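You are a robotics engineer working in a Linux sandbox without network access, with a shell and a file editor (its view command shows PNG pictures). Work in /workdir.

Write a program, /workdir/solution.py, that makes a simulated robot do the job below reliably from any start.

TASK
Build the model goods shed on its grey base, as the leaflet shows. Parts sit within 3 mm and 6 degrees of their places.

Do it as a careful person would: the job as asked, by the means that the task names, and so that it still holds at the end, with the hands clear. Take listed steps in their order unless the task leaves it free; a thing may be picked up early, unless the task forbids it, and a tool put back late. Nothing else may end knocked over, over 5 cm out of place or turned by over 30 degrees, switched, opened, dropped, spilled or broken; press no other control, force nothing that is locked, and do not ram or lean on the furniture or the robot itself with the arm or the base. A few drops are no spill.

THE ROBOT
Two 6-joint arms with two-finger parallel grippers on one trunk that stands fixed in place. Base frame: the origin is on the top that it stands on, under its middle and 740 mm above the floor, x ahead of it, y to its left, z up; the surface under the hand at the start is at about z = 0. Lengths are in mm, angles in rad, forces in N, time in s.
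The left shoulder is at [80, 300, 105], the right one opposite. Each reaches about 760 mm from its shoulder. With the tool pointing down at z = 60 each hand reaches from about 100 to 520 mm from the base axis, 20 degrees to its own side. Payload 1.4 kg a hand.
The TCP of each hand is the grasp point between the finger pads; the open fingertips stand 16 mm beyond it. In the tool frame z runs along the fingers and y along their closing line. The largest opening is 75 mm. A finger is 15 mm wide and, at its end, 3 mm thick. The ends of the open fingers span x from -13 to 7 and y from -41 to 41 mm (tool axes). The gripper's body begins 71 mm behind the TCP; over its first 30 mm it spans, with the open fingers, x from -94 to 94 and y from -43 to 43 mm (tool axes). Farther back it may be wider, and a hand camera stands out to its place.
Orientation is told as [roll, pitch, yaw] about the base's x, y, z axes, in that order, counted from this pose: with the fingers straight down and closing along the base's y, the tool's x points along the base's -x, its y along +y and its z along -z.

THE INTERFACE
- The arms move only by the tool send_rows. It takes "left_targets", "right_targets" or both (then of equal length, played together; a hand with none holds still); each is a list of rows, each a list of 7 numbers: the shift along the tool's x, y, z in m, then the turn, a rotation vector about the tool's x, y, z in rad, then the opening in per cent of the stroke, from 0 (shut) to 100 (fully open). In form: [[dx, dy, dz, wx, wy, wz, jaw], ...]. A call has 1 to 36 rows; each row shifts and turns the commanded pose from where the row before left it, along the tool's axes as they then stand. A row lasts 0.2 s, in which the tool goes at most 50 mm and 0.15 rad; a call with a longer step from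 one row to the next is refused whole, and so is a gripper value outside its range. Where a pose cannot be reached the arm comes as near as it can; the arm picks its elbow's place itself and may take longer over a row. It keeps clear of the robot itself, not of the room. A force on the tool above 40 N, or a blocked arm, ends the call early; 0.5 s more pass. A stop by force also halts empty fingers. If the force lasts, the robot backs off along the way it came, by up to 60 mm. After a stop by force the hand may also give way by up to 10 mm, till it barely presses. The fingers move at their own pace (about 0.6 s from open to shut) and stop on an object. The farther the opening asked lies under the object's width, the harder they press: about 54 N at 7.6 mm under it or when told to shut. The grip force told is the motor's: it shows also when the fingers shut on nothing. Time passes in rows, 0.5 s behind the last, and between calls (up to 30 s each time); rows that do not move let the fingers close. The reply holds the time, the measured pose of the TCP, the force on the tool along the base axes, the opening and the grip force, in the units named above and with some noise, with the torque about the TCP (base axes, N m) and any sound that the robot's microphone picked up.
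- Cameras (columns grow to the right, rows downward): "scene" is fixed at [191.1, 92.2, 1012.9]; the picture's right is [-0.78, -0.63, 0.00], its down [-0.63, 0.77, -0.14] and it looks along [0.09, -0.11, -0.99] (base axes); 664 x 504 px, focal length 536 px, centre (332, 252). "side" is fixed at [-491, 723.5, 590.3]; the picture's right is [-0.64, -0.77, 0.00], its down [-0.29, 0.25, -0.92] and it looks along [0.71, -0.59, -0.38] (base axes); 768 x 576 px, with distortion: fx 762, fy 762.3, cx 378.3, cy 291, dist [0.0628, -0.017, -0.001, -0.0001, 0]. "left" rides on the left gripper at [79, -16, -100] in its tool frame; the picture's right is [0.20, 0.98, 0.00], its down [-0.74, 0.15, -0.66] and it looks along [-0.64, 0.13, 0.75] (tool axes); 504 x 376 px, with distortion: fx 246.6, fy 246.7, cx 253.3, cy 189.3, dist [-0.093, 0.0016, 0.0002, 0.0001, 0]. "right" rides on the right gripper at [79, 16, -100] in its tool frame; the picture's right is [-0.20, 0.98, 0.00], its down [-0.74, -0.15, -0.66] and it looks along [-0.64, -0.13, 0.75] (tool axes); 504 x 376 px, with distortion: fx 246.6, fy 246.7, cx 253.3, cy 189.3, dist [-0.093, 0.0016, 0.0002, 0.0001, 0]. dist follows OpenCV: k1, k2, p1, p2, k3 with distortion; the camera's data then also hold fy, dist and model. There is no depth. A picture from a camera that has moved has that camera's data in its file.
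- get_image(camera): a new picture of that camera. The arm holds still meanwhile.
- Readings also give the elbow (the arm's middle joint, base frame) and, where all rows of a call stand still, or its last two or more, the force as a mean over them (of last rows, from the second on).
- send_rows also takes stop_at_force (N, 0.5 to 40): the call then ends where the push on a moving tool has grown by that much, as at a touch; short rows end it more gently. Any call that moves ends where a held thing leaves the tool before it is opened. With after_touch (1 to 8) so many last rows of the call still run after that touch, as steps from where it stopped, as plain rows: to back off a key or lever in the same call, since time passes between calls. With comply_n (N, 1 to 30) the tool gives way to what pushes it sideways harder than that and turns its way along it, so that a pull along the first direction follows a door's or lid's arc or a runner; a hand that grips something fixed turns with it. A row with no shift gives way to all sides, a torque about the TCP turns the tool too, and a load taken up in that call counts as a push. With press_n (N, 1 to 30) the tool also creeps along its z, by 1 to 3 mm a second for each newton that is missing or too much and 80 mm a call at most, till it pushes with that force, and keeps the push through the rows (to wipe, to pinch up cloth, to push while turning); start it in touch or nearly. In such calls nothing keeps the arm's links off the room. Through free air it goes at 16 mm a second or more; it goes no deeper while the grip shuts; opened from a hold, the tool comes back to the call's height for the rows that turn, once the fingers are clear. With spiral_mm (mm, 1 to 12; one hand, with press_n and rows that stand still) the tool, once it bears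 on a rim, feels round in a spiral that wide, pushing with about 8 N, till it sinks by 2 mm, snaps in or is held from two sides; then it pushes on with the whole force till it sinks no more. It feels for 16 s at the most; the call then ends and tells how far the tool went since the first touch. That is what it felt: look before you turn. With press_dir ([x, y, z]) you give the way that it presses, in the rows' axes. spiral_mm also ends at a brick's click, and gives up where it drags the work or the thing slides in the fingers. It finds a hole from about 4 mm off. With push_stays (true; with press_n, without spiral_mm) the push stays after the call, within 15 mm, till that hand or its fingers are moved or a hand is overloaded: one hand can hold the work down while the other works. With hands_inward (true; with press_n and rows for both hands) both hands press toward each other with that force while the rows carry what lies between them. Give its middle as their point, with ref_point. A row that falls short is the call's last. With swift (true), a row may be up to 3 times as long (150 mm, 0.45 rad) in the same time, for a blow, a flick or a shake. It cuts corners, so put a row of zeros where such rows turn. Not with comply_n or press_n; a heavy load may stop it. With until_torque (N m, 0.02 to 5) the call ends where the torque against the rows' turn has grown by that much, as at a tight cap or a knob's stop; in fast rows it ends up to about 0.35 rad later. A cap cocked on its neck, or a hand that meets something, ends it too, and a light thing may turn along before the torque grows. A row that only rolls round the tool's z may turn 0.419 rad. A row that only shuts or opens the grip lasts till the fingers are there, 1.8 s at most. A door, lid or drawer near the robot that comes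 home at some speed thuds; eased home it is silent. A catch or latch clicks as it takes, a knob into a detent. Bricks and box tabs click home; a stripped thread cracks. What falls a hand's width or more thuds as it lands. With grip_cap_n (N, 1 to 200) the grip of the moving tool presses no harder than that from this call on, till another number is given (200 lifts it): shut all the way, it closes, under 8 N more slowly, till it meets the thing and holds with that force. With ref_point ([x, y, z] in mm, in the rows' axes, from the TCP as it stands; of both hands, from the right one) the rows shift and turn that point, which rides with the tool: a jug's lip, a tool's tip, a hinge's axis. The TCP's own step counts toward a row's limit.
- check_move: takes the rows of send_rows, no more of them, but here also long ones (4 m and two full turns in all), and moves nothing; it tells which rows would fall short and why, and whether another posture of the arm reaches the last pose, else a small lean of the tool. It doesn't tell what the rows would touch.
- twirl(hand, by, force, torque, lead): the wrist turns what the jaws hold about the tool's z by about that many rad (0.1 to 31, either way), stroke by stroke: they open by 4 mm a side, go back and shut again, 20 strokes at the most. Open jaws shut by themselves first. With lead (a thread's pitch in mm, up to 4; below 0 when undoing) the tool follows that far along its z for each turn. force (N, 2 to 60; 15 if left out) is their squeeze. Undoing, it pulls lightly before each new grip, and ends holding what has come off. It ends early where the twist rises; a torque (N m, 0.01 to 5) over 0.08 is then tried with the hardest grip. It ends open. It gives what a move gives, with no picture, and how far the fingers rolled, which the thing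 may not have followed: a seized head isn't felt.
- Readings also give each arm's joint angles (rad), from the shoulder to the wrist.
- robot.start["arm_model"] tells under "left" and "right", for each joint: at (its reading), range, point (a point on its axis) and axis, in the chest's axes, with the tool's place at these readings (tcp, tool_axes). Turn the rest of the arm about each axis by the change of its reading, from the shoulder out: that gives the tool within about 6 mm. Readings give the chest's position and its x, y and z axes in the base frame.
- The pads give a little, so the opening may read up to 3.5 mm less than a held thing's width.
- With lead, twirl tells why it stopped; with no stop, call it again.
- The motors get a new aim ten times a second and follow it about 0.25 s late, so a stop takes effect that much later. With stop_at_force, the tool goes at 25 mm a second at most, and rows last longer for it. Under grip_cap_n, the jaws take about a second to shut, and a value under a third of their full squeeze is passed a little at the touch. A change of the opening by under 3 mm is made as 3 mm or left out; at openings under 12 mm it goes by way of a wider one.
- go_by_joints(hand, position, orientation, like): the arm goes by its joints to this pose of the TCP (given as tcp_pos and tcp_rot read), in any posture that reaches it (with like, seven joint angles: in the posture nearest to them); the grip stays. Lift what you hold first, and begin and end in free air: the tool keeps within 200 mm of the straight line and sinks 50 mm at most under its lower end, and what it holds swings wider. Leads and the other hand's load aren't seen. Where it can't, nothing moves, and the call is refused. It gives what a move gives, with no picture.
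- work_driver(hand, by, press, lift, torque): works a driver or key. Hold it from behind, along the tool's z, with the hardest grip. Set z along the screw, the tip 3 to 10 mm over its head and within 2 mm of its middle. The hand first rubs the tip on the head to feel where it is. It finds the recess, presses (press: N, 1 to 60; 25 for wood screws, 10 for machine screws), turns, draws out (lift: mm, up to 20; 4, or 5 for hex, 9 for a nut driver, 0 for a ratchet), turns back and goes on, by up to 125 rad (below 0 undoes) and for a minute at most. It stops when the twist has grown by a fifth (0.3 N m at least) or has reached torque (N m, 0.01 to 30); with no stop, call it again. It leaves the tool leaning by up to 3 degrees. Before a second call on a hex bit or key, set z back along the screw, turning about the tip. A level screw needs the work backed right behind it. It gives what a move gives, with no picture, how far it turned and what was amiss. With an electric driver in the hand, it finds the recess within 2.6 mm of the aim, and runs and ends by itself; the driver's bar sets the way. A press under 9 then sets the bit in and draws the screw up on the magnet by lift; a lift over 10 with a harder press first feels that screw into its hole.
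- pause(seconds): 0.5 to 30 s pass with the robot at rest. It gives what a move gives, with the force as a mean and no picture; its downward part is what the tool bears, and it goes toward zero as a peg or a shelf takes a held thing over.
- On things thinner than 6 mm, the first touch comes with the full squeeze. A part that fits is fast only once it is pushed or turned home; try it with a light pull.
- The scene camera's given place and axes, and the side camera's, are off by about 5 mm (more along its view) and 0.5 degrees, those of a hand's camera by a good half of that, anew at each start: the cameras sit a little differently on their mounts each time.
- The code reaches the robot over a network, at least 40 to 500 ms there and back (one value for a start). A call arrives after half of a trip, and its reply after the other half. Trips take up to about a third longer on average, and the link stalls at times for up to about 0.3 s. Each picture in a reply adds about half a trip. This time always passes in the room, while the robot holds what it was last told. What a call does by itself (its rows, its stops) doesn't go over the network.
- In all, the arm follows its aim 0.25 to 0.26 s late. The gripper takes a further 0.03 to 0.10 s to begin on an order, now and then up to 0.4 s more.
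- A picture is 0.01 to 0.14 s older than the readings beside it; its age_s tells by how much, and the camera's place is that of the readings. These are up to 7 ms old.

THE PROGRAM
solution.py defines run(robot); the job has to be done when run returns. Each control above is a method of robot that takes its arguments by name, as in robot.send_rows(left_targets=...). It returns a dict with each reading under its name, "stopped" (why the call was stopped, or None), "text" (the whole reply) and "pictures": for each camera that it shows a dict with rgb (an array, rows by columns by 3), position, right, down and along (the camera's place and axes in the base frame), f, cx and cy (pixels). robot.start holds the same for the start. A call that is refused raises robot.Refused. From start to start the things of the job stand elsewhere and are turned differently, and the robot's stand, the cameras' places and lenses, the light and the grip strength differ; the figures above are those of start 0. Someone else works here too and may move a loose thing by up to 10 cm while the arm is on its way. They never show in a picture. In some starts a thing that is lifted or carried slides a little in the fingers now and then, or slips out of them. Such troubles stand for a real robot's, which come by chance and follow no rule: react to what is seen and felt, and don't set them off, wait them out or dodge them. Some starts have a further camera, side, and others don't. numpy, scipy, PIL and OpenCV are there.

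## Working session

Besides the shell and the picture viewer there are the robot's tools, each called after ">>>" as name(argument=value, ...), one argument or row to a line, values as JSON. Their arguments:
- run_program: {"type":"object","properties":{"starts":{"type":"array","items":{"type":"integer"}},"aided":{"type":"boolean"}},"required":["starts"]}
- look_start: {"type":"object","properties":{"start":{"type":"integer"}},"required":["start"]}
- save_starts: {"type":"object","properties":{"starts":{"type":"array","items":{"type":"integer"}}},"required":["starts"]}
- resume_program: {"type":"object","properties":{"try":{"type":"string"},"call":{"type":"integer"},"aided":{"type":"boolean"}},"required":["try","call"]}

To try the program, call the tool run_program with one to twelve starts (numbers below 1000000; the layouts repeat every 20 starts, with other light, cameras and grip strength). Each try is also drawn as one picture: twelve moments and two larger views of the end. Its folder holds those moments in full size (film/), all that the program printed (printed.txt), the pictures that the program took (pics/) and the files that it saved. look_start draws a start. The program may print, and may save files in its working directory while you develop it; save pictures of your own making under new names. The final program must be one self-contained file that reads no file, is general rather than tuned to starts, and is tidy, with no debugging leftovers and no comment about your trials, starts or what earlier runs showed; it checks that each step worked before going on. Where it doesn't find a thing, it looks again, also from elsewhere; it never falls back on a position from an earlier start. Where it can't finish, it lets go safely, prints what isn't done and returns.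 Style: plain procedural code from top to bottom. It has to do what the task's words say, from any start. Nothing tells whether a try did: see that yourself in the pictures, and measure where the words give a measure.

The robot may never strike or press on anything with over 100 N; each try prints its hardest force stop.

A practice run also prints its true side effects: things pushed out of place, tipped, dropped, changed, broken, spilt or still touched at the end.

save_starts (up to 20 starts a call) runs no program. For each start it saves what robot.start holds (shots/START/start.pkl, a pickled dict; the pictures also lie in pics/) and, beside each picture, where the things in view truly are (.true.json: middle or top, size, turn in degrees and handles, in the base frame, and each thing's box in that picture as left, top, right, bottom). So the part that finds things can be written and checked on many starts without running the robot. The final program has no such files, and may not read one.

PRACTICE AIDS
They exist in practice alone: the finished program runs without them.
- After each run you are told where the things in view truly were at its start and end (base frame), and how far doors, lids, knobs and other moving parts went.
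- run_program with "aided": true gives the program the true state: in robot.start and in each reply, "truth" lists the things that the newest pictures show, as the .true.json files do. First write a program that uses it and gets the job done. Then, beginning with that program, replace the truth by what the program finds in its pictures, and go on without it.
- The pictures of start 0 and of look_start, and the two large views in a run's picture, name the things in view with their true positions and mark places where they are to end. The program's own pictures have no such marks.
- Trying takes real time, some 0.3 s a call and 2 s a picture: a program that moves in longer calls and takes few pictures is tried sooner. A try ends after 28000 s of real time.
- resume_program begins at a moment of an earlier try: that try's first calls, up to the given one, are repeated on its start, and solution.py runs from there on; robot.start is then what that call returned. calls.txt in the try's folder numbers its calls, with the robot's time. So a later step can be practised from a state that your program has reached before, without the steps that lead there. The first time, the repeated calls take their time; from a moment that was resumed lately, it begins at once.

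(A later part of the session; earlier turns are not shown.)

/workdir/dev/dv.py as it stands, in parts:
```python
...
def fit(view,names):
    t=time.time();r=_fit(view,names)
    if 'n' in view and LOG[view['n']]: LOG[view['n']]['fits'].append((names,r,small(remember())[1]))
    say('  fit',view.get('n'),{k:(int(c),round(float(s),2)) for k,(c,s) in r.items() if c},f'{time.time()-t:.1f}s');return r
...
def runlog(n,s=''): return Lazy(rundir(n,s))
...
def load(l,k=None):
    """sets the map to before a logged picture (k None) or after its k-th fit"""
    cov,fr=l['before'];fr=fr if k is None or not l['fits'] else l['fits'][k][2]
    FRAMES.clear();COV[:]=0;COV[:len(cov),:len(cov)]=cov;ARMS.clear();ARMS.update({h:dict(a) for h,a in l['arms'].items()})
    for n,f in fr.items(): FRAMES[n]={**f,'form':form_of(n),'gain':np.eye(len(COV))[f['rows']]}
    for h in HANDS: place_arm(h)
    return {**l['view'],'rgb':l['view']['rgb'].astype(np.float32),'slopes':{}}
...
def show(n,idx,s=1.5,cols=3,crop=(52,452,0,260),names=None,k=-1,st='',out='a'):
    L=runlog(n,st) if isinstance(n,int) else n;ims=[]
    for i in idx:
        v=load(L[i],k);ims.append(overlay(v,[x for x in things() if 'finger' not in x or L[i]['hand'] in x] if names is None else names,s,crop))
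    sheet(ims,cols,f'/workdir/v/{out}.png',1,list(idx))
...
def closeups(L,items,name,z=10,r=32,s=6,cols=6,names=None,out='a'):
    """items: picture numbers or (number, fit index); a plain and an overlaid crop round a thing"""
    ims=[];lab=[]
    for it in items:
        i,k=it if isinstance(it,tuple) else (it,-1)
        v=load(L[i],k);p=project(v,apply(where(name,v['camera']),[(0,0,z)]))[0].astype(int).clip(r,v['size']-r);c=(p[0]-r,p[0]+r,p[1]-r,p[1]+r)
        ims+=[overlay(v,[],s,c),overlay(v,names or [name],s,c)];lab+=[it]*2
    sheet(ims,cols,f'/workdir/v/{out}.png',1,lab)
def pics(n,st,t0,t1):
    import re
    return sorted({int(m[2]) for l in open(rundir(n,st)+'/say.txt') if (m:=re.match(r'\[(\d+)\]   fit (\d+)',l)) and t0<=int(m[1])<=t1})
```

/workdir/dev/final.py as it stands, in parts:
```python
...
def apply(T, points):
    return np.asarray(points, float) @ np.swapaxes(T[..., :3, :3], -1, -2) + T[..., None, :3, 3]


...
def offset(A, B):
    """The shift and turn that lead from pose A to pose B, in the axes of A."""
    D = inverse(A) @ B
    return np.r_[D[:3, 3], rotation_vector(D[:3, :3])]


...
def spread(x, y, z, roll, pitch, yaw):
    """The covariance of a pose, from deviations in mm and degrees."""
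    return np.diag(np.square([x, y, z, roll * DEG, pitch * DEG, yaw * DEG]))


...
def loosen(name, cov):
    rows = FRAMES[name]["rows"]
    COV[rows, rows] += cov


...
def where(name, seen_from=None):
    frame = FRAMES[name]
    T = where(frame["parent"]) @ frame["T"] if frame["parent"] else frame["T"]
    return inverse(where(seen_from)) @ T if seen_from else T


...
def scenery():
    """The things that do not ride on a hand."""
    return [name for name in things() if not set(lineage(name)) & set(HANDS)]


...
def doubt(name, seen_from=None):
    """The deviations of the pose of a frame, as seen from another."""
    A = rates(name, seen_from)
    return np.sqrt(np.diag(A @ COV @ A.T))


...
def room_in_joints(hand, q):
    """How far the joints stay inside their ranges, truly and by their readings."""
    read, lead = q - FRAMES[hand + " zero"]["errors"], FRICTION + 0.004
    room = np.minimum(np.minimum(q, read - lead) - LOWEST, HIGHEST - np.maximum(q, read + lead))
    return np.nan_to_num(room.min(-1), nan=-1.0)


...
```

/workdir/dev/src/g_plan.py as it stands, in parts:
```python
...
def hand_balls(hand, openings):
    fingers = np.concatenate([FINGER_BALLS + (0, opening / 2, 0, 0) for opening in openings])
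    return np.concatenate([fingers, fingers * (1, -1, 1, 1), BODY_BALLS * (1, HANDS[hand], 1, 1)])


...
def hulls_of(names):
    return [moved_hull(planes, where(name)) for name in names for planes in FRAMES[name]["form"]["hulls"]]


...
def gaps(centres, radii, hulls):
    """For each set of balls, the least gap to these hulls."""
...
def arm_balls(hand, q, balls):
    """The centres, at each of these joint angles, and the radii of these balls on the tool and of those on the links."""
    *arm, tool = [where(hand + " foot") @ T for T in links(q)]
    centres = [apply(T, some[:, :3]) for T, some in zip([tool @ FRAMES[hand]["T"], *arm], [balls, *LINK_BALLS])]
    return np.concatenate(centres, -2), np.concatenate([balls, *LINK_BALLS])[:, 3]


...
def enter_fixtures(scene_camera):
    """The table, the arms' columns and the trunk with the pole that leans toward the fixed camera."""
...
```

```bash
cd /workdir/runs; f(){ grep -v -e '  fit' -e 'grip shares' -e ' route .*True' -e 'pass_through.*True' -e 'plan_move' -e viewpoint -e ' approach ' -e ' opening ' $1/say.txt | awk -F'[][]' -v a=$2 -v b=$3 '$2>=a && $2<=b' | sed 's/  */ /g; s/\] \[[^]]*\] grip/] grip/' | cut -c1-150; }; declare -f f > ../dev/f.sh; f 030_start2025 1040 1300
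```

```text
[1040] seen True [-0.2 0.11 0.09 -0.09 0.08 -0.26] 0.2 [1.18 0.2 0.52] grip [0.51 0.04 1.76 0.01 0.15 0.1 ]
[1040] TAPS beam 1
[1040] insert left beam base -> True 21.0s
[1046] share beam 0.54
[1046] spot beam -> True 0.1s
[1046] seated? beam True [-0.25 -0.33 0.56 -0.05 0.6 -0.01] [1.86 0.32 1.02 1.12 0.89 0.25]
[1046] build_step beam -> True 43.5s
[1047] CHECKPOINT 14 clock 889.4
[1047] STEP roof right 0.74 tilt 10 [50.87 -0. 50.92] 27.8 0.75 base [-10. 0. 75.] 0
[1071] grip [ 1.38 0.01 2.68 -0. -0.07 -0. ] [0.51 0.15 0.55 0.3 0.23 0.4 ]
[1075] take right roof -> True 28.1s
[1076] carry roof [ 86. 119. 146. 117.] -2
[1085] seen True [ 1.8 4.49 32.71 0.49 -1.75 0.12] 35.7 [0.28 0.18 0.25] grip [ 0.74 0.01 2.29 -0.16 0.03 -0.09]
[1091] seen True [ 0.21 1.78 13.81 0.07 -0.74 -0.2 ] 14.9 [0.24 0.16 0.22] grip [ 0.68 0.02 2.26 -0.17 0.05 -0.08]
[1096] lowered, by readings [ 0.91 0.79 1.29 0.1 -0.27 -0.01] 1.8 [0. 0.] 0
[1098] seen True [ 0.6 0.82 1.43 0.03 -0.28 -0.03] 1.9 [0.24 0.21 0.22] grip [ 0.67 0.02 2.28 -0.17 0.06 -0.07]
[1098] TAPS roof 1
[1098] insert right roof base -> True 23.0s
[1105] share roof 0.85
[1105] spot roof -> True 0.6s
[1105] seated? roof True [ 0.35 -0.12 -0.12 0.04 -0.07 -0.32] [0.24 0.2 0.24 0.12 0.12 0.13]
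[1105] build_step roof -> True 57.9s
[1106] CHECKPOINT 15 clock 944.9
[1106] STEP chimney right 0.85 tilt 10 [ 0. 0. 36.] 21.8 0.87 roof [50. 0. 43.2] 0
[1116] grip [ 0.66 -0. 1.45 -0. 0.34 0. ] [0.52 0.15 0.57 0.3 0.26 0.4 ]
[1121] take right chimney -> True 14.5s
[1122] carry chimney [ 99. 140. 157. 157.] 1
[1128] seen True [ 1.99 0.61 39.16 -0.08 -0.43 -0.02] 39.3 [0.38 0.24 0.42] grip [0.8 0.05 1.75 0. 0.25 0.03]
[1134] seen True [ 0.17 0.22 14.19 -0.14 -0.25 0.25] 14.3 [0.35 0.2 0.41] grip [ 0.72 0.02 1.99 0.06 0.08 -0. ]
[1139] lowered, by readings [ 0.35 -0.61 0.6 0.04 -0.04 -0.02] 0.6 [0. 0.] 0
[1141] seen True [ 0.16 0.32 0.59 0.04 -0.05 0.13] 0.6 [0.39 0.2 0.39] grip [ 0.74 0.02 2.24 0.04 0.01 -0.03]
[1141] TAPS chimney 1
[1141] insert right chimney roof -> True 19.9s
[1148] share chimney 0.8
[1148] spot chimney -> True 0.1s
[1148] seated? chimney True [-0.55 0.59 1.14 0.23 0.22 -0.61] [0.52 0.28 0.57 0.39 0.5 0.63]
[1148] build_step chimney -> True 42.1s
[1149] CHECKPOINT 16 clock 978.6
[1149] STEP vent right 0.56 tilt 20 [ 4.1 -0. 34.28] 17.0 0.65 roof [-47. 0. 43.2] 0
[1161] grip [ 0.48 0. 0.13 -0. 0.05 0. ] [0.52 0.15 0.56 0.3 0.26 0.4 ]
[1165] take right vent -> True 15.9s
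[1166] carry vent [100. 132. 157. 157.] -2
[1173] seen True [-1.95 0.43 41.04 -0.27 0.7 0.09] 41.2 [0.47 0.23 0.38] grip [ 0.04 0.03 0.1 -0.04 -0.04 0.07]
[1178] seen True [ 0.86 1.23 13.16 -0.02 -0.16 -0.33] 13.2 [0.46 0.2 0.4 ] grip [ 0.01 0.04 0.12 -0.04 -0.08 0.07]
[1184] lowered, by readings [ 0.52 0.46 3.81 -0.02 0.22 0.04] 3.9 [0. 0.] 0
[1185] seen True [0.57 0.27 3.97 0.02 0.27 0.31] 4.0 [0.53 0.23 0.42] grip [ 0.01 0.04 0.15 -0.04 -0.11 0.07]
[1191] lowered, by readings [-0.4 0.09 -0.7 0.14 0.32 0.05] -0.6 [0. 0.] 0
[1192] seen True [0.31 0.29 0.24 0.12 0.54 0.03] 0.4 [0.57 0.22 0.42] grip [ 0.01 0.04 0.18 -0.04 -0.11 0.06]
[1192] TAPS vent 1
[1192] insert right vent roof -> True 27.1s
[1201] share vent 1.0
[1201] spot vent -> True 0.1s
[1201] seated? vent True [-0.03 0.65 -0.03 0.13 0.06 -0.28] [1.21 0.53 0.9 1.1 0.87 1.29]
[1201] build_step vent -> True 52.1s
[1202] CHECKPOINT 17 clock 1015.8
[1204] STEP barrel right 0.29 tilt -30 [-3.5 6.06 29.79] 21.4 0.68 base [ 85. -36. 12.2] 0
[1216] grip [ 0.11 -0. -0.38 0. 0.09 -0. ] [0.76 0.15 0.89 0.3 0.31 0.4 ]
[1219] take right barrel -> True 14.9s
[1220] carry barrel [ 99. 209. 286. 48.] 4
[1233] seen True [32.02 6.43 58.7 -0.28 -7.94 1.4 ] 60.3 [0.57 0.47 0.85] grip [-0.4 -0. -1.24 0. 0.17 -0. ]
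[1249] seen True [ 2.75 5.79 5.57 1.53 -0.29 0.24] 5.9 [0.36 0.29 0.76] grip [-0.37 0.01 -1.38 -0.03 0.27 -0.02]
[1255] lowered, by readings [ 0.06 -0.14 -0.75 -0.09 -0.06 -0.02] -0.7 [0. 0.] 0
[1256] NOTE slid [0.51 0.54 0.47 0.27] [-3.43 0. 3.89 0.01 3.9 -0.01]
[1256] seen True [ 0.42 -1.51 -4.94 -3.56 -1.95 -0.08] -3.9 [0.84 1.39 1.35] grip [-3.78 0.01 2.52 -0.01 4.18 -0.03]
[1256] TAPS barrel 1
[1256] insert right barrel base -> True 37.2s
[1263] share barrel 0.8
[1263] spot barrel -> True 0.1s
[1263] seated? barrel True [ 0.97 -1.33 -3.15 -3.24 -1.67 -0.03] [0.91 1.4 1.22 2.51 1.79 1.5 ]
[1263] build_step barrel -> True 61.0s
[1263] NOTE recheck roof False [ 0.13 -0.37 -0.18 0.04 -0.08 -0.56]
[1266] route right -> False 0.3s
[1267] route right -> False 0.3s
[1277] share roof 0.11
[1277] spot roof -> False 0.8s
[1295] share roof 0.14
[1295] spot roof -> False 0.8s
[1295] inspect roof -> False 32.0s
```

View /workdir/runs/030_start2025/film.png

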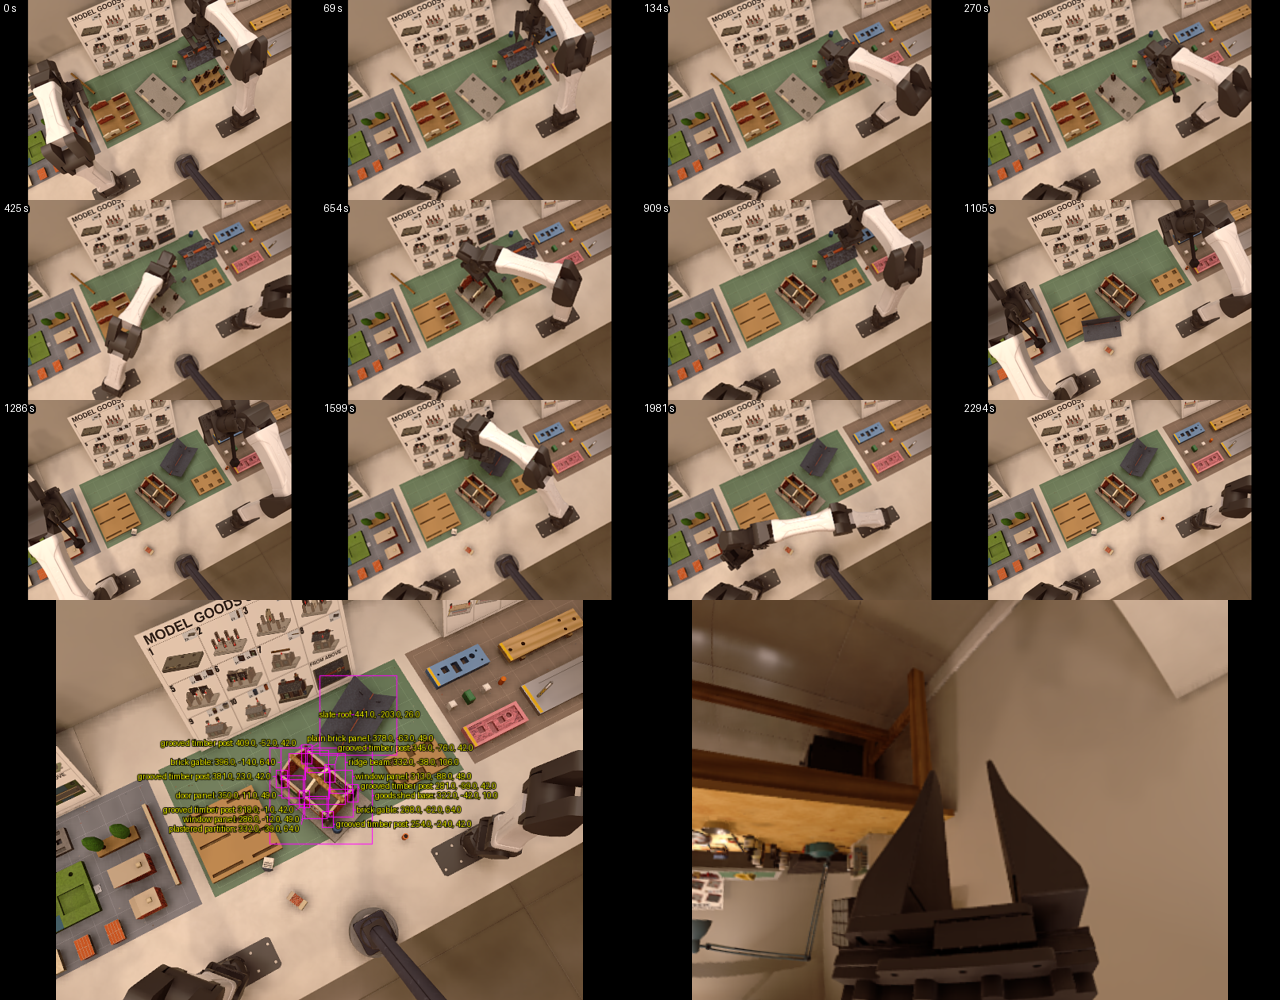

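```bash
cd /workdir/dev; cat > t18.py <<'E'
from dv import *
L=runlog(30,'2025');ii=pics(30,'2025',1215,1263);print(ii)
h='right';enter_fixtures(np.array([191,92,1013.]))
for i in ii[:3]:
    v=load(L[i],-1)
    print(i,where(h)[:3,3].round(),ARMS[h]['q'],room_in_joints(h,ARMS[h]['q']),(ARMS[h]['aim']-ARMS[h]['read']).round(3))
    c,r=arm_balls(h,ARMS[h]['q'],hand_balls(h,[21]))
    for n in scenery():
        g=np.array([gaps(c[k:k+1],r[k:k+1],hulls_of([n])) for k in range(len(c))])
        if g.min()<25: print('  ',n,g.min().round(1),g.argmin(),len(c),c[g.argmin()].round(),r[g.argmin()].round())
show(L,ii[:4],s=1.2,cols=2,crop=None)
E
OMP_NUM_THREADS=1 python t18.py; grep -n 'pass_through\|route' ../runs/030_start2025/say.txt | awk -F'[][]' '$2>=1215 && $2<=1260'; awk '$2>1015 && $2<1060' ../runs/030_start2025/calls.txt | tr '\n' ';'
```

```text
[171, 172, 173, 174]
171 [231. -16.  99.] [ 1.44 -0.12  2.26  0.68 -0.5   1.95] 0.11030772288450508 [-0.    0.03  0.03  0.11  0.04 -0.01]
   post 5 5.3 1 107 [242. -26.  87.] 2.0
   window 2 11.4 2 107 [245. -25.  89.] 2.0
   gable 2 11.2 5 107 [242. -26.  94.] 2.0
   roof 0.6 0 107 [239. -26.  85.] 2.0
172 [224. -41.  46.] [ 1.43 -0.05  2.36  0.65 -0.45  1.93] 0.13099355258765755 [-0.01  0.01  0.01  0.02 -0.01 -0.01]
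   post 5 11.6 41 107 [233. -26.  37.] 2.0
   window 2 23.7 41 107 [233. -26.  37.] 2.0
   gable 2 16.8 41 107 [233. -26.  37.] 2.0
   base 13.2 0 107 [230. -52.  33.] 2.0
   roof 16.7 53 107 [222. -28.  55.] 3.0
   chimney 5.0 95 107 [250. -56. 183.] 19.0
173 [228. -45.  40.] [ 1.43 -0.04  2.38  0.61 -0.48  1.93] 0.1269569589463222 [-0.01  0.02  0.01 -0.01 -0.01  0.01]
   mat 24.4 39 107 [230. -32.  27.] 2.0
   post 5 8.9 41 107 [237. -31.  31.] 2.0
   window 2 20.8 41 107 [237. -31.  31.] 2.0
   gable 2 14.1 41 107 [237. -31.  31.] 2.0
   base 7.5 39 107 [230. -32.  27.] 2.0
   roof 17.2 58 107 [221. -32.  56.] 4.0
   chimney 5.2 95 107 [250. -59. 177.] 19.0
1486:[1220] route right -> True 0.3s
1487:[1232] pass_through right -> True 12.4s
558 1015.8 s pause;559 1018.4 s go_by_joints;560 1024.2 s send_rows;561 1024.2 s get_image;562 1026.5 s send_rows;563 1026.6 s get_image;564 1027.7 s send_rows;565 1029.3 s send_rows;566 1030.6 s send_rows;567 1034.2 s send_rows;568 1035.0 s go_by_joints;569 1042.2 s send_rows;570 1042.3 s get_image;571 1045.8 s send_rows;572 1045.8 s get_image;573 1049.2 s send_rows;574 1049.2 s get_image;575 1050.8 s send_rows;576 1051.9 s send_rows;577 1054.1 s send_rows;578 1054.1 s get_image;579 1056.2 s go_by_joints;580 1057.2 s go_by_joints;581 1058.2 s go_by_joints;
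```

View /workdir/v/a.png

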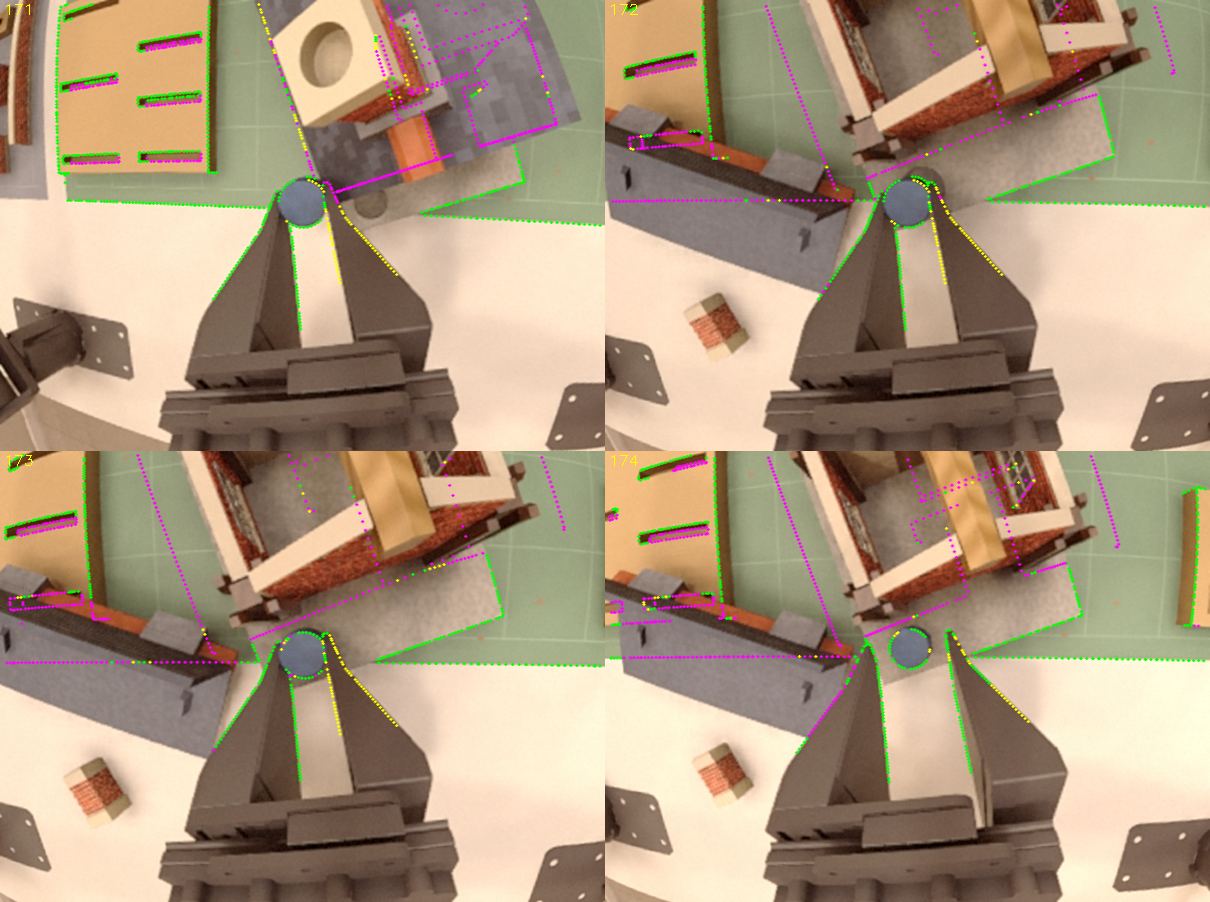

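```bash
cd /workdir/runs; . ../dev/f.sh; f 030_start2010 0 2000 | awk '/STEP door/{c++} c>=1 && c<=2' | cut -c1-140| head -34;  f 030_start2025 0 2000 | awk '/STEP plain/{c++} c>=1 && c<=4' | grep -e STEP -e seated | head -8; f 030_start2010 0 2000 | grep -e 'STEP door' -e 'seated? door'
```

```text
[916] STEP door left 0.64 tilt 10 [ 9.39 -0. 52.88] 11.4 0.91 base [-44. -40. 18.] 0
[937] grip [-0.42 0. -0.04 0. -0.06 -0. ] [0.82 0.15 0.59 0.3 0.26 0.4 ]
[941] take left door -> True 25.3s
[942] carry door [ 99. 99. 109. 109.] -2
[948] seen True [-5.39 2.02 92.81 -0.09 7.89 -0.53] 96.9 [0.6 0.34 0.49] grip [-0.38 -0. 0.12 -0.05 -0.07 -0. ]
[954] seen True [-0.19 -1.61 69.09 0.03 7.71 0.12] 73.0 [0.6 0.32 0.53] grip [-0.36 -0.01 0.13 -0.08 -0.06 0.02]
[964] lowered, by readings [ 2.05 -0.78 47.12 0.4 0.1 0.46] 47.2 [0. 0.] 1
[966] seen True [ 1.73 -0.28 47.55 0.25 0.17 0.83] 47.7 [0.62 0.33 0.58] grip [-0.4 -0.01 0.15 -0.12 -0.06 0.03]
[977] lowered, by readings [1.87 0.24 8.01 0.21 0.42 0.47] 8.2 [0. 0.] 1
[980] seen True [ 2.01 -0.34 8.09 0.43 0.43 0.25] 8.4 [0.66 0.32 0.56] grip [-0.55 -0.05 0.31 -0.22 0.03 0.07]
[987] lowered, by readings [ 1.83 -0.31 7.15 0. 0.3 0.51] 7.3 [0. 0.] 1
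[989] seen True [ 1.89 -0.53 6.98 0.08 0.25 0.4 ] 7.1 [0.69 0.32 0.56] grip [-0.71 -0.08 0.5 -0.32 0.09 0.07]
[989] TAPS door 1
[989] insert left door base -> True 48.4s
[999] share door 0.7
[999] spot door -> True 0.1s
[999] seated? door True [1.87 0.18 6.5 0.5 0.19 1.01] [1.22 0.81 0.9 0.8 0.54 0.46]
[999] STEP door right 0.59 tilt 10 [-9.56 0. 63.86] 5.5 0.64 base [-44. -40. 18.] 0
[1027] grip [ 0.42 0. 0.6 -0. 0.04 -0. ] [0.62 0.15 0.46 0.3 0.31 0.4 ]
[1036] take right door -> True 37.7s
[1038] carry door [ 99. 133. 109. 109.] -2
[1042] seen True [ 1.22 0.35 94.56 0.2 -7.71 -0.11] 98.5 [0.55 0.34 0.47] grip [ 0.17 0.03 0.6 -0.05 -0. 0.16]
[1047] seen True [ 2.66 -0.08 69.86 0.15 -7.92 -0.13] 73.9 [0.49 0.29 0.49] grip [-0.06 0.03 0.54 -0.04 -0.17 0.15]
[1054] lowered, by readings [ 0.91 -0.76 47.22 0.05 -0.13 -0.09] 47.3 [0. 0.] -1
[1058] seen True [ 1.06 -0.31 47.65 0.06 -0.12 -0.08] 47.7 [0.56 0.3 0.5 ] grip [-0.04 0.03 0.54 -0.08 -0.18 0.14]
[1067] lowered, by readings [ 2.61 0.02 7.09 -0.08 -0.71 -0.13] 7.5 [0. 0.] -1
[1069] seen True [ 3.41 -0.69 7.05 0.25 -0.67 0.01] 7.4 [0.62 0.29 0.51] grip [-0.05 0.04 0.5 -0.1 -0.16 0.1 ]
[1075] lowered, by readings [ 3.44 -0.82 6.72 -0.04 -1.01 0.08] 7.2 [0. 0.] -1
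[1077] seen True [ 3.49 -0.72 6.38 0.02 -1.01 0.11] 6.9 [0.67 0.29 0.53] grip [-0.05 0.04 0.51 -0.11 -0.11 0.07]
[1077] TAPS door 1
[1077] insert right door base -> True 40.7s
[1088] share door 0.38
[1088] spot door -> False 0.1s
[1088] seated? door False [ 2.53 -1. 6.82 -0.11 -1.01 0.17] [1.17 1. 1.31 1.24 1.3 1.24]
[585] STEP plain left 0.23 tilt 10 [ 0. 0. 44.] 5.5 1.0 wall rack [-69. 42. 4.] 0
[624] seated? plain True [-12.93 300.63 -13.84 -0.45 0.24 69.58] [1.35 0.72 1.09 0.47 0.7 0.34]
[624] STEP plain right 0.48 tilt 30 [ 4. 0. 59.93] 5.5 0.76 base [-44. 40. 18.] 0
[691] seated? plain True [ 2.56 0.03 -0.04 -0.25 -0.68 -0.17] [1.51 1.04 1.15 0.98 0.97 0.47]
[691] STEP plain right 0.56 tilt 21 [-2.74 0. 60.52] 5.5 0.75 base [-44. 40. 18.] 0
[755] seated? plain True [ 3.42 0.92 6.98 0.09 -0.79 -0.27] [1.38 0.99 0.9 0.94 0.53 0.33]
[755] STEP plain right 0.57 tilt 11 [-9.39 0. 60.88] 5.5 0.72 base [-44. 40. 18.] 0
[808] seated? plain True [ 0.6 0.04 -0.44 0.03 -0.18 -0.03] [1.29 0.67 1.07 0.49 1.23 1.02]
[916] STEP door left 0.64 tilt 10 [ 9.39 -0. 52.88] 11.4 0.91 base [-44. -40. 18.] 0
[999] seated? door True [1.87 0.18 6.5 0.5 0.19 1.01] [1.22 0.81 0.9 0.8 0.54 0.46]
[999] STEP door right 0.59 tilt 10 [-9.56 0. 63.86] 5.5 0.64 base [-44. -40. 18.] 0
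[1088] seated? door False [ 2.53 -1. 6.82 -0.11 -1.01 0.17] [1.17 1. 1.31 1.24 1.3 1.24]
[1102] STEP door right 0.59 tilt 10 [-9.56 0. 63.86] 5.5 0.64 base [-44. -40. 18.] 0
[1188] seated? door True [-0.53 -0.85 5.77 0.22 -0.18 -0.99] [1.08 0.7 0.85 0.73 0.48 0.79]
[1188] STEP door right 0.59 tilt 10 [-9.56 0. 63.86] 5.5 0.64 base [-44. -40. 18.] 0
[1255] seated? door True [-0.1 -0.58 -0.57 0.17 -0.27 -0.54] [1.17 0.99 0.99 0.93 1.19 0.59]
```

```bash
cd /workdir/runs; . ../dev/f.sh; f 030_start2010 0 2000 | awk '/STEP beam/{c++} c>=1' | grep -v -e share -e spot -e ' take ' -e insert -e CHECK -e build_step -e carry | cut -c1-125| head -48; grep -h 'seated? \(roof\|beam\)\|END' 030_start2010/say.txt | uniq -f3 | tail -8
```

```text
[1359] STEP beam left 0.44 tilt 20 [21.38 0. 20.19] 10 0.58 base [-10. 0. 98.] 0
[1382] grip [ 0.05 -0. 0.6 0. 0.02 0. ] [0.43 0.15 0.54 0.3 0.24 0.4 ]
[1393] seen True [ 2.39 -0.82 41.73 0.39 -0.43 -0.31] 42.3 [0.48 0.22 0.48] grip [ 0.05 0.02 0.56 -0.01 0.02 0.04]
[1399] seen True [ 0.96 -0.32 15.77 -0.13 0.19 -0.06] 16.0 [0.51 0.19 0.51] grip [ 0.08 0.04 0.49 -0.03 0.03 0.03]
[1404] lowered, by readings [ 0.17 -0.42 11.14 0.46 -0.42 0.1 ] 11.7 [0. 0.] 0
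[1406] seen True [ 0.28 -0.3 11.51 0.52 -0.45 0.26] 12.2 [0.53 0.19 0.55] grip [ 0.07 0.05 0.43 -0.05 0.04 0.04]
[1417] seen True [ 0.49 1.64 21.61 0.44 -0.36 0.08] 22.1 [0.61 0.2 0.63] grip [ 0.07 0.05 0.32 -0.04 0.11 0.06]
[1423] lowered, by readings [-0.55 1.42 1.23 -0.12 0.1 -0.21] 1.4 [-0.11 0.62] 0
[1425] seen True [-0.03 1.32 0.71 -0.17 0.25 -0.24] 1.1 [0.62 0.18 0.59] grip [ 0.03 0.04 0.16 -0.05 0.06 0.05]
[1425] TAPS beam 2
[1434] seated? beam True [-0.68 0.89 0.4 -0.06 0.42 -0.16] [1.55 0.32 1.08 1.22 0.94 0.2 ]
[1436] STEP roof right 0.26 tilt 0 [-47. 0. 52.5] 21.8 0.71 None [ 361.36 -290.79 0. ] 0
[1460] grip [ 0.45 0. 0.83 -0. 0.21 0. ] [0.3 0.15 0.42 0.3 0.23 0.4 ]
[1474] seen True [ 0.6 2.19 35.21 0.43 -0.28 -0.22] 36.0 [2.02 2.96 0.7 ] grip [ 0.35 -0.02 0.71 -0.07 0.16 -0.02]
[1480] seen True [ 0.05 -0.09 13.4 -0.04 -0.1 -0.18] 13.6 [2.02 2.96 0.65] grip [ 0.36 -0.02 0.65 -0.09 0.18 -0.01]
[1485] lowered, by readings [-0.31 -0.51 -0.39 -0.05 -0.09 -0.17] -0.2 [0. 0.] 0
[1487] seen True [-0.03 -0.56 -0.43 -0.05 -0.13 -0.18] -0.2 [2.04 2.98 0.84] grip [ 0.37 -0.03 0.66 -0.1 0.18 -0.01]
[1487] TAPS roof 1
[1494] seated? roof True [ 209.94 133.84 -75.43 -0.11 0.04 -152.92] [0.5 0.55 0.8 0.18 0.18 0.15]
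[1494] STEP roof right 0.74 tilt 10 [50.87 -0. 50.92] 27.8 0.75 base [-10. 0. 75.] 0
[1507] grip [ 0.13 -0.01 1.7 0. -0.05 -0. ] [0.51 0.15 0.53 0.3 0.25 0.4 ]
[1522] seen True [ 0.66 1.23 38.06 0.19 -0.8 -0.07] 39.4 [0.3 0.24 0.38] grip [ 0.3 -0.05 1.45 0.26 -0.09 0.13]
[1528] seen True [ 0.65 -0.97 15.48 -0.29 -0.64 0.15] 16.7 [0.26 0.2 0.34] grip [ 0.34 -0.07 1.43 0.27 -0.09 0.14]
[1533] lowered, by readings [ 0.5 -0.74 1.66 -0.12 -0.35 -0.04] 2.3 [0. 0.] 0
[1536] seen True [ 0.38 -0.52 1.75 -0.08 -0.48 -0.07] 2.5 [0.26 0.23 0.37] grip [ 0.35 -0.05 1.42 0.29 -0.11 0.15]
[1536] TAPS roof 1
[1545] seated? roof True [ 0.15 0.99 -0.03 -0.06 -0.05 -0.22] [0.26 0.22 0.42 0.19 0.15 0.14]
[1545] NOTE recheck beam True [-2.38 0.79 0.38 -0.08 -0.31 -0.26]
[1545] STEP beam left 0.0 tilt 0 [-68. 0. -2.] 10 0.62 base [-10. 0. 98.] 0
[1545] seated? beam True [-2.38 0.79 0.38 -0.08 -0.31 -0.26] [0.28 0.16 0.31 0.37 0.27 0.15]
[1546] STEP beam left 0.0 tilt 0 [-68. 0. -2.] 10 0.62 base [-10. 0. 98.] 0
[1546] seated? beam True [-2.38 0.79 0.38 -0.08 -0.31 -0.26] [0.28 0.16 0.31 0.37 0.27 0.15]
[1546] STEP beam left 0.0 tilt 0 [-68. 0. -2.] 10 0.62 base [-10. 0. 98.] 0
[1546] seated? beam True [-2.38 0.79 0.38 -0.08 -0.31 -0.26] [0.28 0.16 0.31 0.37 0.27 0.15]
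[1546] STEP beam left 0.0 tilt 0 [-68. 0. -2.] 10 0.62 base [-10. 0. 98.] 0
[1546] seated? beam True [-2.38 0.79 0.38 -0.08 -0.31 -0.26] [0.28 0.16 0.31 0.37 0.27 0.15]
[1547] STEP beam left 0.0 tilt 0 [-68. 0. -2.] 10 0.62 base [-10. 0. 98.] 0
[1547] seated? beam True [-2.38 0.79 0.38 -0.08 -0.31 -0.26] [0.28 0.16 0.31 0.37 0.27 0.15]
[1547] STEP beam left 0.0 tilt 0 [-68. 0. -2.] 10 0.62 base [-10. 0. 98.] 0
[1547] seated? beam True [-2.38 0.79 0.38 -0.08 -0.31 -0.26] [0.28 0.16 0.31 0.37 0.27 0.15]
[1547] STEP beam left 0.0 tilt 0 [-68. 0. -2.] 10 0.62 base [-10. 0. 98.] 0
[1547] seated? beam True [-2.38 0.79 0.38 -0.08 -0.31 -0.26] [0.28 0.16 0.31 0.37 0.27 0.15]
[1547] STEP beam left 0.0 tilt 0 [-68. 0. -2.] 10 0.62 base [-10. 0. 98.] 0
[1547] seated? beam True [-2.38 0.79 0.38 -0.08 -0.31 -0.26] [0.28 0.16 0.31 0.37 0.27 0.15]
[1548] STEP beam left 0.0 tilt 0 [-68. 0. -2.] 10 0.62 base [-10. 0. 98.] 0
[1548] seated? beam True [-2.38 0.79 0.38 -0.08 -0.31 -0.26] [0.28 0.16 0.31 0.37 0.27 0.15]
[1548] STEP beam left 0.0 tilt 0 [-68. 0. -2.] 10 0.62 base [-10. 0. 98.] 0
[1548] seated? beam True [-2.38 0.79 0.38 -0.08 -0.31 -0.26] [0.28 0.16 0.31 0.37 0.27 0.15]
[1434]   seated? beam True [-0.68  0.89  0.4  -0.06  0.42 -0.16] [1.55 0.32 1.08 1.22 0.94 0.2 ]
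[1494]   seated? roof True [ 209.94  133.84  -75.43   -0.11    0.04 -152.92] [0.5  0.55 0.8  0.18 0.18 0.15]
[1545]   seated? roof True [ 0.15  0.99 -0.03 -0.06 -0.05 -0.22] [0.26 0.22 0.42 0.19 0.15 0.14]
[1545]   seated? beam True [-2.38  0.79  0.38 -0.08 -0.31 -0.26] [0.28 0.16 0.31 0.37 0.27 0.15]
[1922] END chimney [-0.36  0.04  0.25 -0.14 -0.14  0.2 ]
[1922] END vent [-0.06  0.14  0.12 -0.08 -0.21  0.29]
[1922] END barrel [ 0.36 -0.51 -0.02  0.13  0.16 -0.1 ]
[1922] END pot [ 0.05 -0.45 -0.08  0.06 -0.   -0.25]
```

```bash
cd /workdir/dev; cat > t18.py <<'E'
from dv import *
import dv
dv.say=lambda *a:None
L=runlog(30,'2010');ii=pics(30,'2010',1530,2000)
for i in ii:
    v=load(L[i],-1);a=offset(STEPS['roof'][1],where('roof','base'));d=doubt('roof','base')[0];held=ARMS[L[i]['hand']]['held'] if L[i]['hand'] in ARMS else None
    loosen('roof',spread(3,1,.5,.3,.3,1));loosen('base',spread(1,1,.1,.05,.05,.5));r=fit(v,['roof','base','gable 1','gable 2']);r=fit(v,['roof','base','gable 1','gable 2'])
    print(i,held,a[:2].round(1),d.round(2),'| free',offset(STEPS['roof'][1],where('roof','base'))[:3].round(1),doubt('roof','base')[0].round(2),*[f'{c}/{s:.1f}' for c,s in (r['roof'],r['base'])])
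ii=pics(30,'2010',966,999);print(ii)
show(L,ii[-4:],s=2,cols=2,crop=(100,420,0,260))
E
OMP_NUM_THREADS=1 python t18.py
```

```text
180 roof [ 0.4 -0.5] 1.36 | free [ 0.5 -0.6  2.1] 0.37 447/0.7 91/1.0
181 None [0.2 1. ] 1.38 | free [-1.1  2.1 -1.7] 0.4 430/0.4 67/1.0
182 None [0.2 0.8] 0.25 | free [-0.2  0.7 -0.1] 0.72 136/0.8 197/1.0
183 None [0.3 0.8] 0.23 | free [ 0.3  0.9 -0.1] 1.03 60/0.8 189/1.0
184 chimney [0.5 0.7] 0.22 | free [0.8 0.8 0.1] 0.32 259/0.9 57/1.0
185 chimney [0.6 0.7] 0.17 | free [0.8 0.8 0. ] 0.26 377/0.8 65/1.0
186 chimney [1.  0.6] 0.52 | free [1.  0.7 0.1] 0.33 407/0.8 68/1.0
187 None [0.9 0.7] 0.23 | free [0.9 0.6 0. ] 0.39 244/0.9 54/1.0
188 None [0.9 0.7] 0.18 | free [-2.5  1.5  0. ] 0.45 189/0.7 127/1.0
189 None [0.9 0.8] 0.17 | free [0.9 1.1 0. ] 3.0 120/0.6 124/1.0
190 vent [0.9 0.8] 0.16 | free [ 0.6  0.8 -0. ] 1.39 193/1.0 0/0.0
191 vent [0.9 0.8] 0.16 | free [ 0.6  0.8 -0.1] 1.15 196/1.0 0/0.0
192 vent [0.9 0.8] 0.52 | free [ 0.9  0.8 -0. ] 1.48 199/1.0 0/0.0
193 None [0.9 0.8] 0.42 | free [ 0.8  0.8 -0. ] 1.46 190/1.0 0/0.0
194 None [0.7 0.9] 0.4 | free [-0.2  1.2  0.2] 0.49 134/0.7 116/1.0
195 None [0.7 1. ] 0.27 | free [0.7 1.  0.1] 3.01 84/0.5 116/0.8
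196 barrel [0.8 1. ] 0.26 | free [0.7 1.  0. ] 0.62 212/0.9 3/1.0
197 barrel [0.8 1. ] 0.24 | free [0.7 1.  0. ] 1.14 193/0.8 0/0.0
198 barrel [0.7 1. ] 0.23 | free [0.7 1.  0. ] 1.44 182/0.8 0/0.0
199 None [0.7 1. ] 0.23 | free [0.5 1.1 0. ] 0.67 212/0.8 3/1.0
200 None [0.7 1. ] 0.22 | free [-2.1  0.8 -0.2] 0.29 196/0.7 183/1.0
201 None [0.4 1. ] 0.2 | free [-0.5  0.8  0. ] 0.37 141/0.7 92/0.9
204 None [0.2 0.8] 0.18 | free [-2.   0.5 -0.1] 0.51 260/0.7 180/1.0
205 None [-0.   0.9] 0.16 | free [ 0.1  0.7 -0. ] 2.17 111/0.8 143/0.9
206 None [-0.2  0.9] 0.16 | free [-2.1  1.  -0. ] 0.38 235/0.7 108/0.9
207 None [-0.2  0.9] 0.15 | free [-1.1  0.6  0. ] 0.5 131/0.6 129/0.9
208 None [-0.3  0.8] 0.14 | free [-1.2  0.9  0. ] 0.29 185/0.9 108/0.9
209 None [-0.3  0.8] 0.13 | free [-1.2  0.9  0.2] 0.23 247/0.8 118/0.9
210 barrel [-0.4  0.8] 0.12 | free [-1.5  1.1  0.1] 0.37 244/0.9 33/1.0
211 barrel [-0.5  0.9] 0.12 | free [-1.4  1.   0.1] 0.47 211/0.8 12/0.9
212 barrel [-0.5  0.9] 0.12 | free [-1.4  1.  -0. ] 0.66 174/0.8 8/1.0
213 None [-0.5  0.9] 0.12 | free [-1.7  1.  -0. ] 0.49 198/0.9 21/1.0
214 None [-0.6  0.9] 0.11 | free [-3.4  1.  -0.2] 0.33 235/0.7 215/1.0
215 None [-0.6  0.9] 0.11 | free [-0.6  0.9  0. ] 3.0 0/0.0 53/1.0
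216 None [-0.6  0.9] 0.11 | free [-0.6  0.9  0. ] 3.0 0/0.0 48/1.0
217 None [-0.6  0.9] 0.11 | free [-0.6  0.9  0. ] 3.0 0/0.0 43/1.0
218 None [-0.6  0.9] 0.11 | free [-0.6  0.9  0. ] 3.0 0/0.0 44/1.0
219 None [-0.6  0.9] 0.11 | free [-0.6  0.9  0. ] 3.0 0/0.0 37/1.0
220 None [-0.6  0.9] 0.11 | free [-0.6  0.9  0. ] 3.0 0/0.0 42/1.0
221 pot [-0.6  0.8] 0.11 | free [-2.5  0.9 -0. ] 0.37 222/0.9 33/1.0
222 pot [-0.7  0.8] 0.11 | free [-2.6  1.1 -0. ] 0.32 249/0.9 41/1.0
223 pot [-1.6  0.5] 0.51 | free [-3.1  0.6  0. ] 0.42 262/0.9 42/1.0
224 None [-1.8  0.5] 0.34 | free [-3.1  0.5  0.1] 0.4 248/0.9 39/1.0
[118, 119, 120, 121]
```

View /workdir/v/a.png

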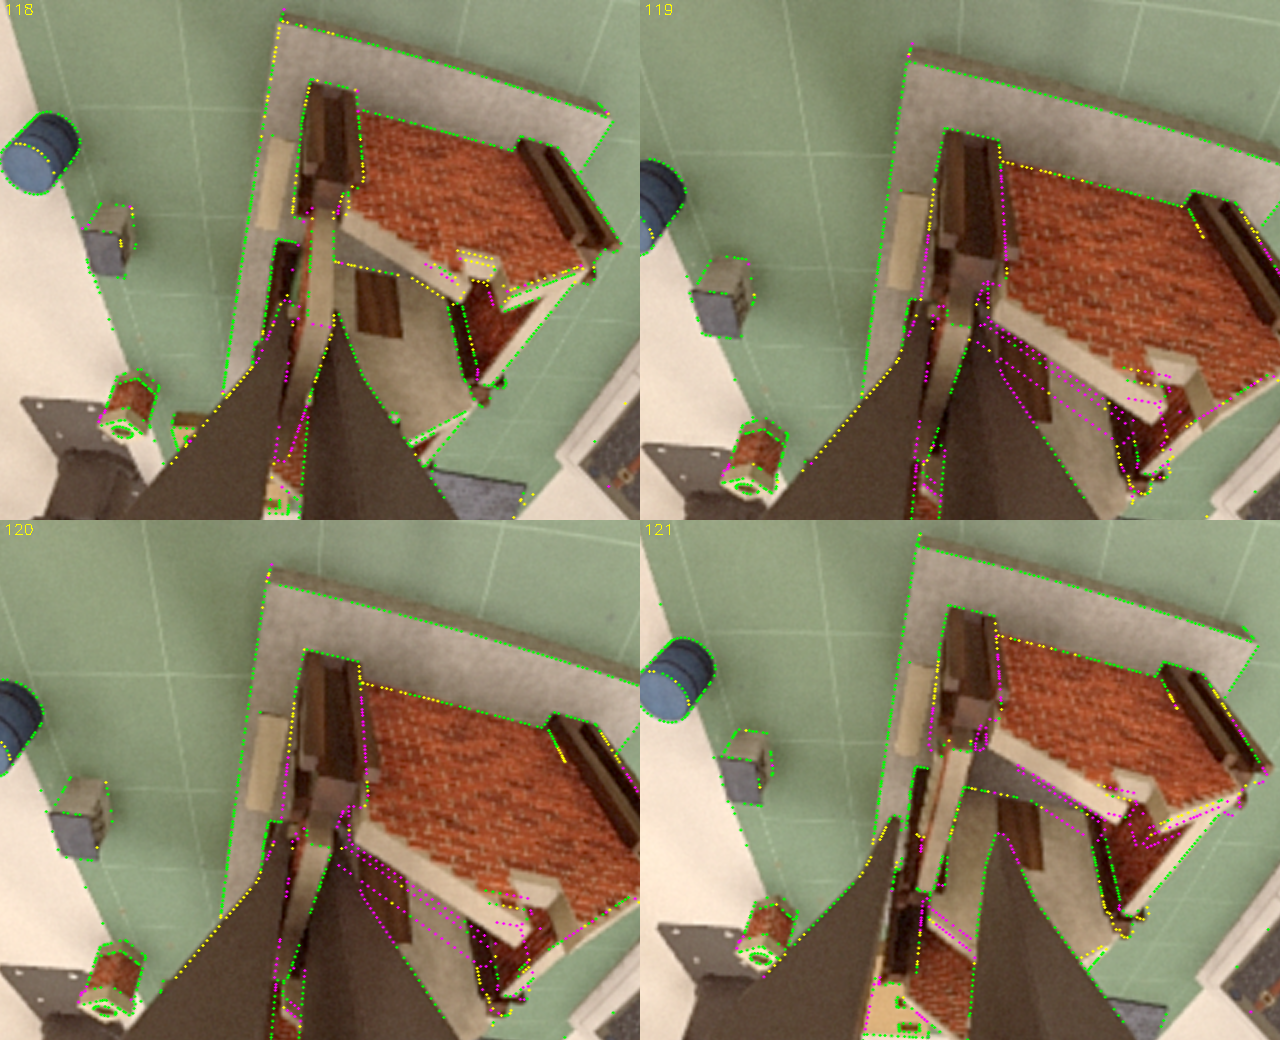

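```bash
cd /workdir/dev; cat > t18.py <<'E'
from dv import *
import dv
dv.say=lambda *a:None
def go(st,t0,t1,names,wall):
  L=runlog(30,st);ii=pics(30,st,t0,t1)
  for i in ii:
    v=load(L[i],-1);o=[]
    for n in names: loosen(n,spread(1,1,4,3,3,1))
    for _ in range(3): r=fit(v,[*names,'base'])
    for n in names:
        T=where(n,'base');top=apply(T,[(0,0,70)])[0]-apply(STEPS[n][1],[(0,0,70)])[0];o.append(f"{n} top {top.round(1)} foot {(T[:3,3]-STEPS[n][1][:3,3]).round(1)[:2]} {r[n][1]:.1f}")
    print(i,'wall',(where(wall,'base')[:3,3]-STEPS[wall][1][:3,3]).round(1),*o)
go('2010',948,1080,['post 1','gable 1'],'door')
L=runlog(30,'2010');closeups(L,[117,118,119,121],'post 1',z=45,r=60,s=2.6,cols=4,names=['post 1','gable 1','door'])
E
OMP_NUM_THREADS=1 python t18.py
```

```text
116 wall [ 5.3 -2.  92.8] post 1 top [ 0.4 -0.   0.3] foot [ 0.2 -0.1] 0.9 gable 1 top [ 0.5 -0.3 -0.1] foot [ 0.7 -0.5] 0.9
117 wall [ 0.   1.7 69.1] post 1 top [-0.1 -0.1  1.3] foot [ 0.  -0.6] 0.8 gable 1 top [ 0.3 -0.   0.3] foot [ 0.8 -0.1] 0.8
118 wall [-2.2  0.7 47. ] post 1 top [-0.1  1.6 -1.7] foot [ 0.2 -0.1] 0.9 gable 1 top [-1.8  0.2  0.7] foot [0.2 0.1] 0.8
119 wall [-2.   0.2  8.2] post 1 top [-3.5  1.8 -0.3] foot [ 0.3 -0.1] 0.8 gable 1 top [-6.   0.9  0.3] foot [-0.   0.9] 0.9
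120 wall [-1.8  0.4  6.8] post 1 top [-4.   1.4 -2.9] foot [ 0.3 -0.1] 0.7 gable 1 top [-6.1  0.7  0.4] foot [-0.2  0.7] 0.8
121 wall [-1.9 -0.3  6.7] post 1 top [-1.7  2.2  4.8] foot [0. 0.] 0.7 gable 1 top [-4.6  0.9  0.3] foot [-0.   0.2] 0.9
122 wall [-2.1 -0.2  6.8] post 1 top [-2.8  0.1  0.3] foot [0.  0.1] 0.8 gable 1 top [-2.   1.3  2.7] foot [ 0.6 -0.2] 0.8
123 wall [-2.  -0.3  6.7] post 1 top [-1.7  0.7  1.6] foot [ 0.1 -0.1] 0.8 gable 1 top [-2.1 -0.5  1.8] foot [-0.3 -0.6] 0.5
124 wall [-1.9 -0.3  6.7] post 1 top [-1.3  0.6  3. ] foot [-0.1 -0.1] 0.5 gable 1 top [-2.8  0.2  1.4] foot [-0.4 -0.6] 0.6
125 wall [-1.3 -0.4 94.7] post 1 top [ 2.  -0.  -0.6] foot [0.2 0.4] 1.0 gable 1 top [0.9 0.2 1.4] foot [-0.1 -0.6] 0.8
126 wall [-2.8 -0.  70. ] post 1 top [ 0.6  0.1 -1.3] foot [0.3 0.2] 1.0 gable 1 top [1.4 0.2 1.8] foot [-0.2 -0.4] 0.8
127 wall [-1.1  0.4 47.6] post 1 top [ 0.8  0.4 -0.4] foot [ 0.2 -0. ] 1.0 gable 1 top [ 0.9 -0.3  1.7] foot [-0.  -0.6] 0.9
128 wall [-2.6  0.7  7.9] post 1 top [ 0.2  1.1 -0.3] foot [0.2 0.1] 1.0 gable 1 top [-3.3 -0.7  2.3] foot [-0.3 -1.1] 0.6
129 wall [-2.4  0.7  7.4] post 1 top [0.1 0.8 0.1] foot [0.2 0.2] 1.0 gable 1 top [-4.  -0.2  1.7] foot [-0.1 -0.8] 0.6
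```

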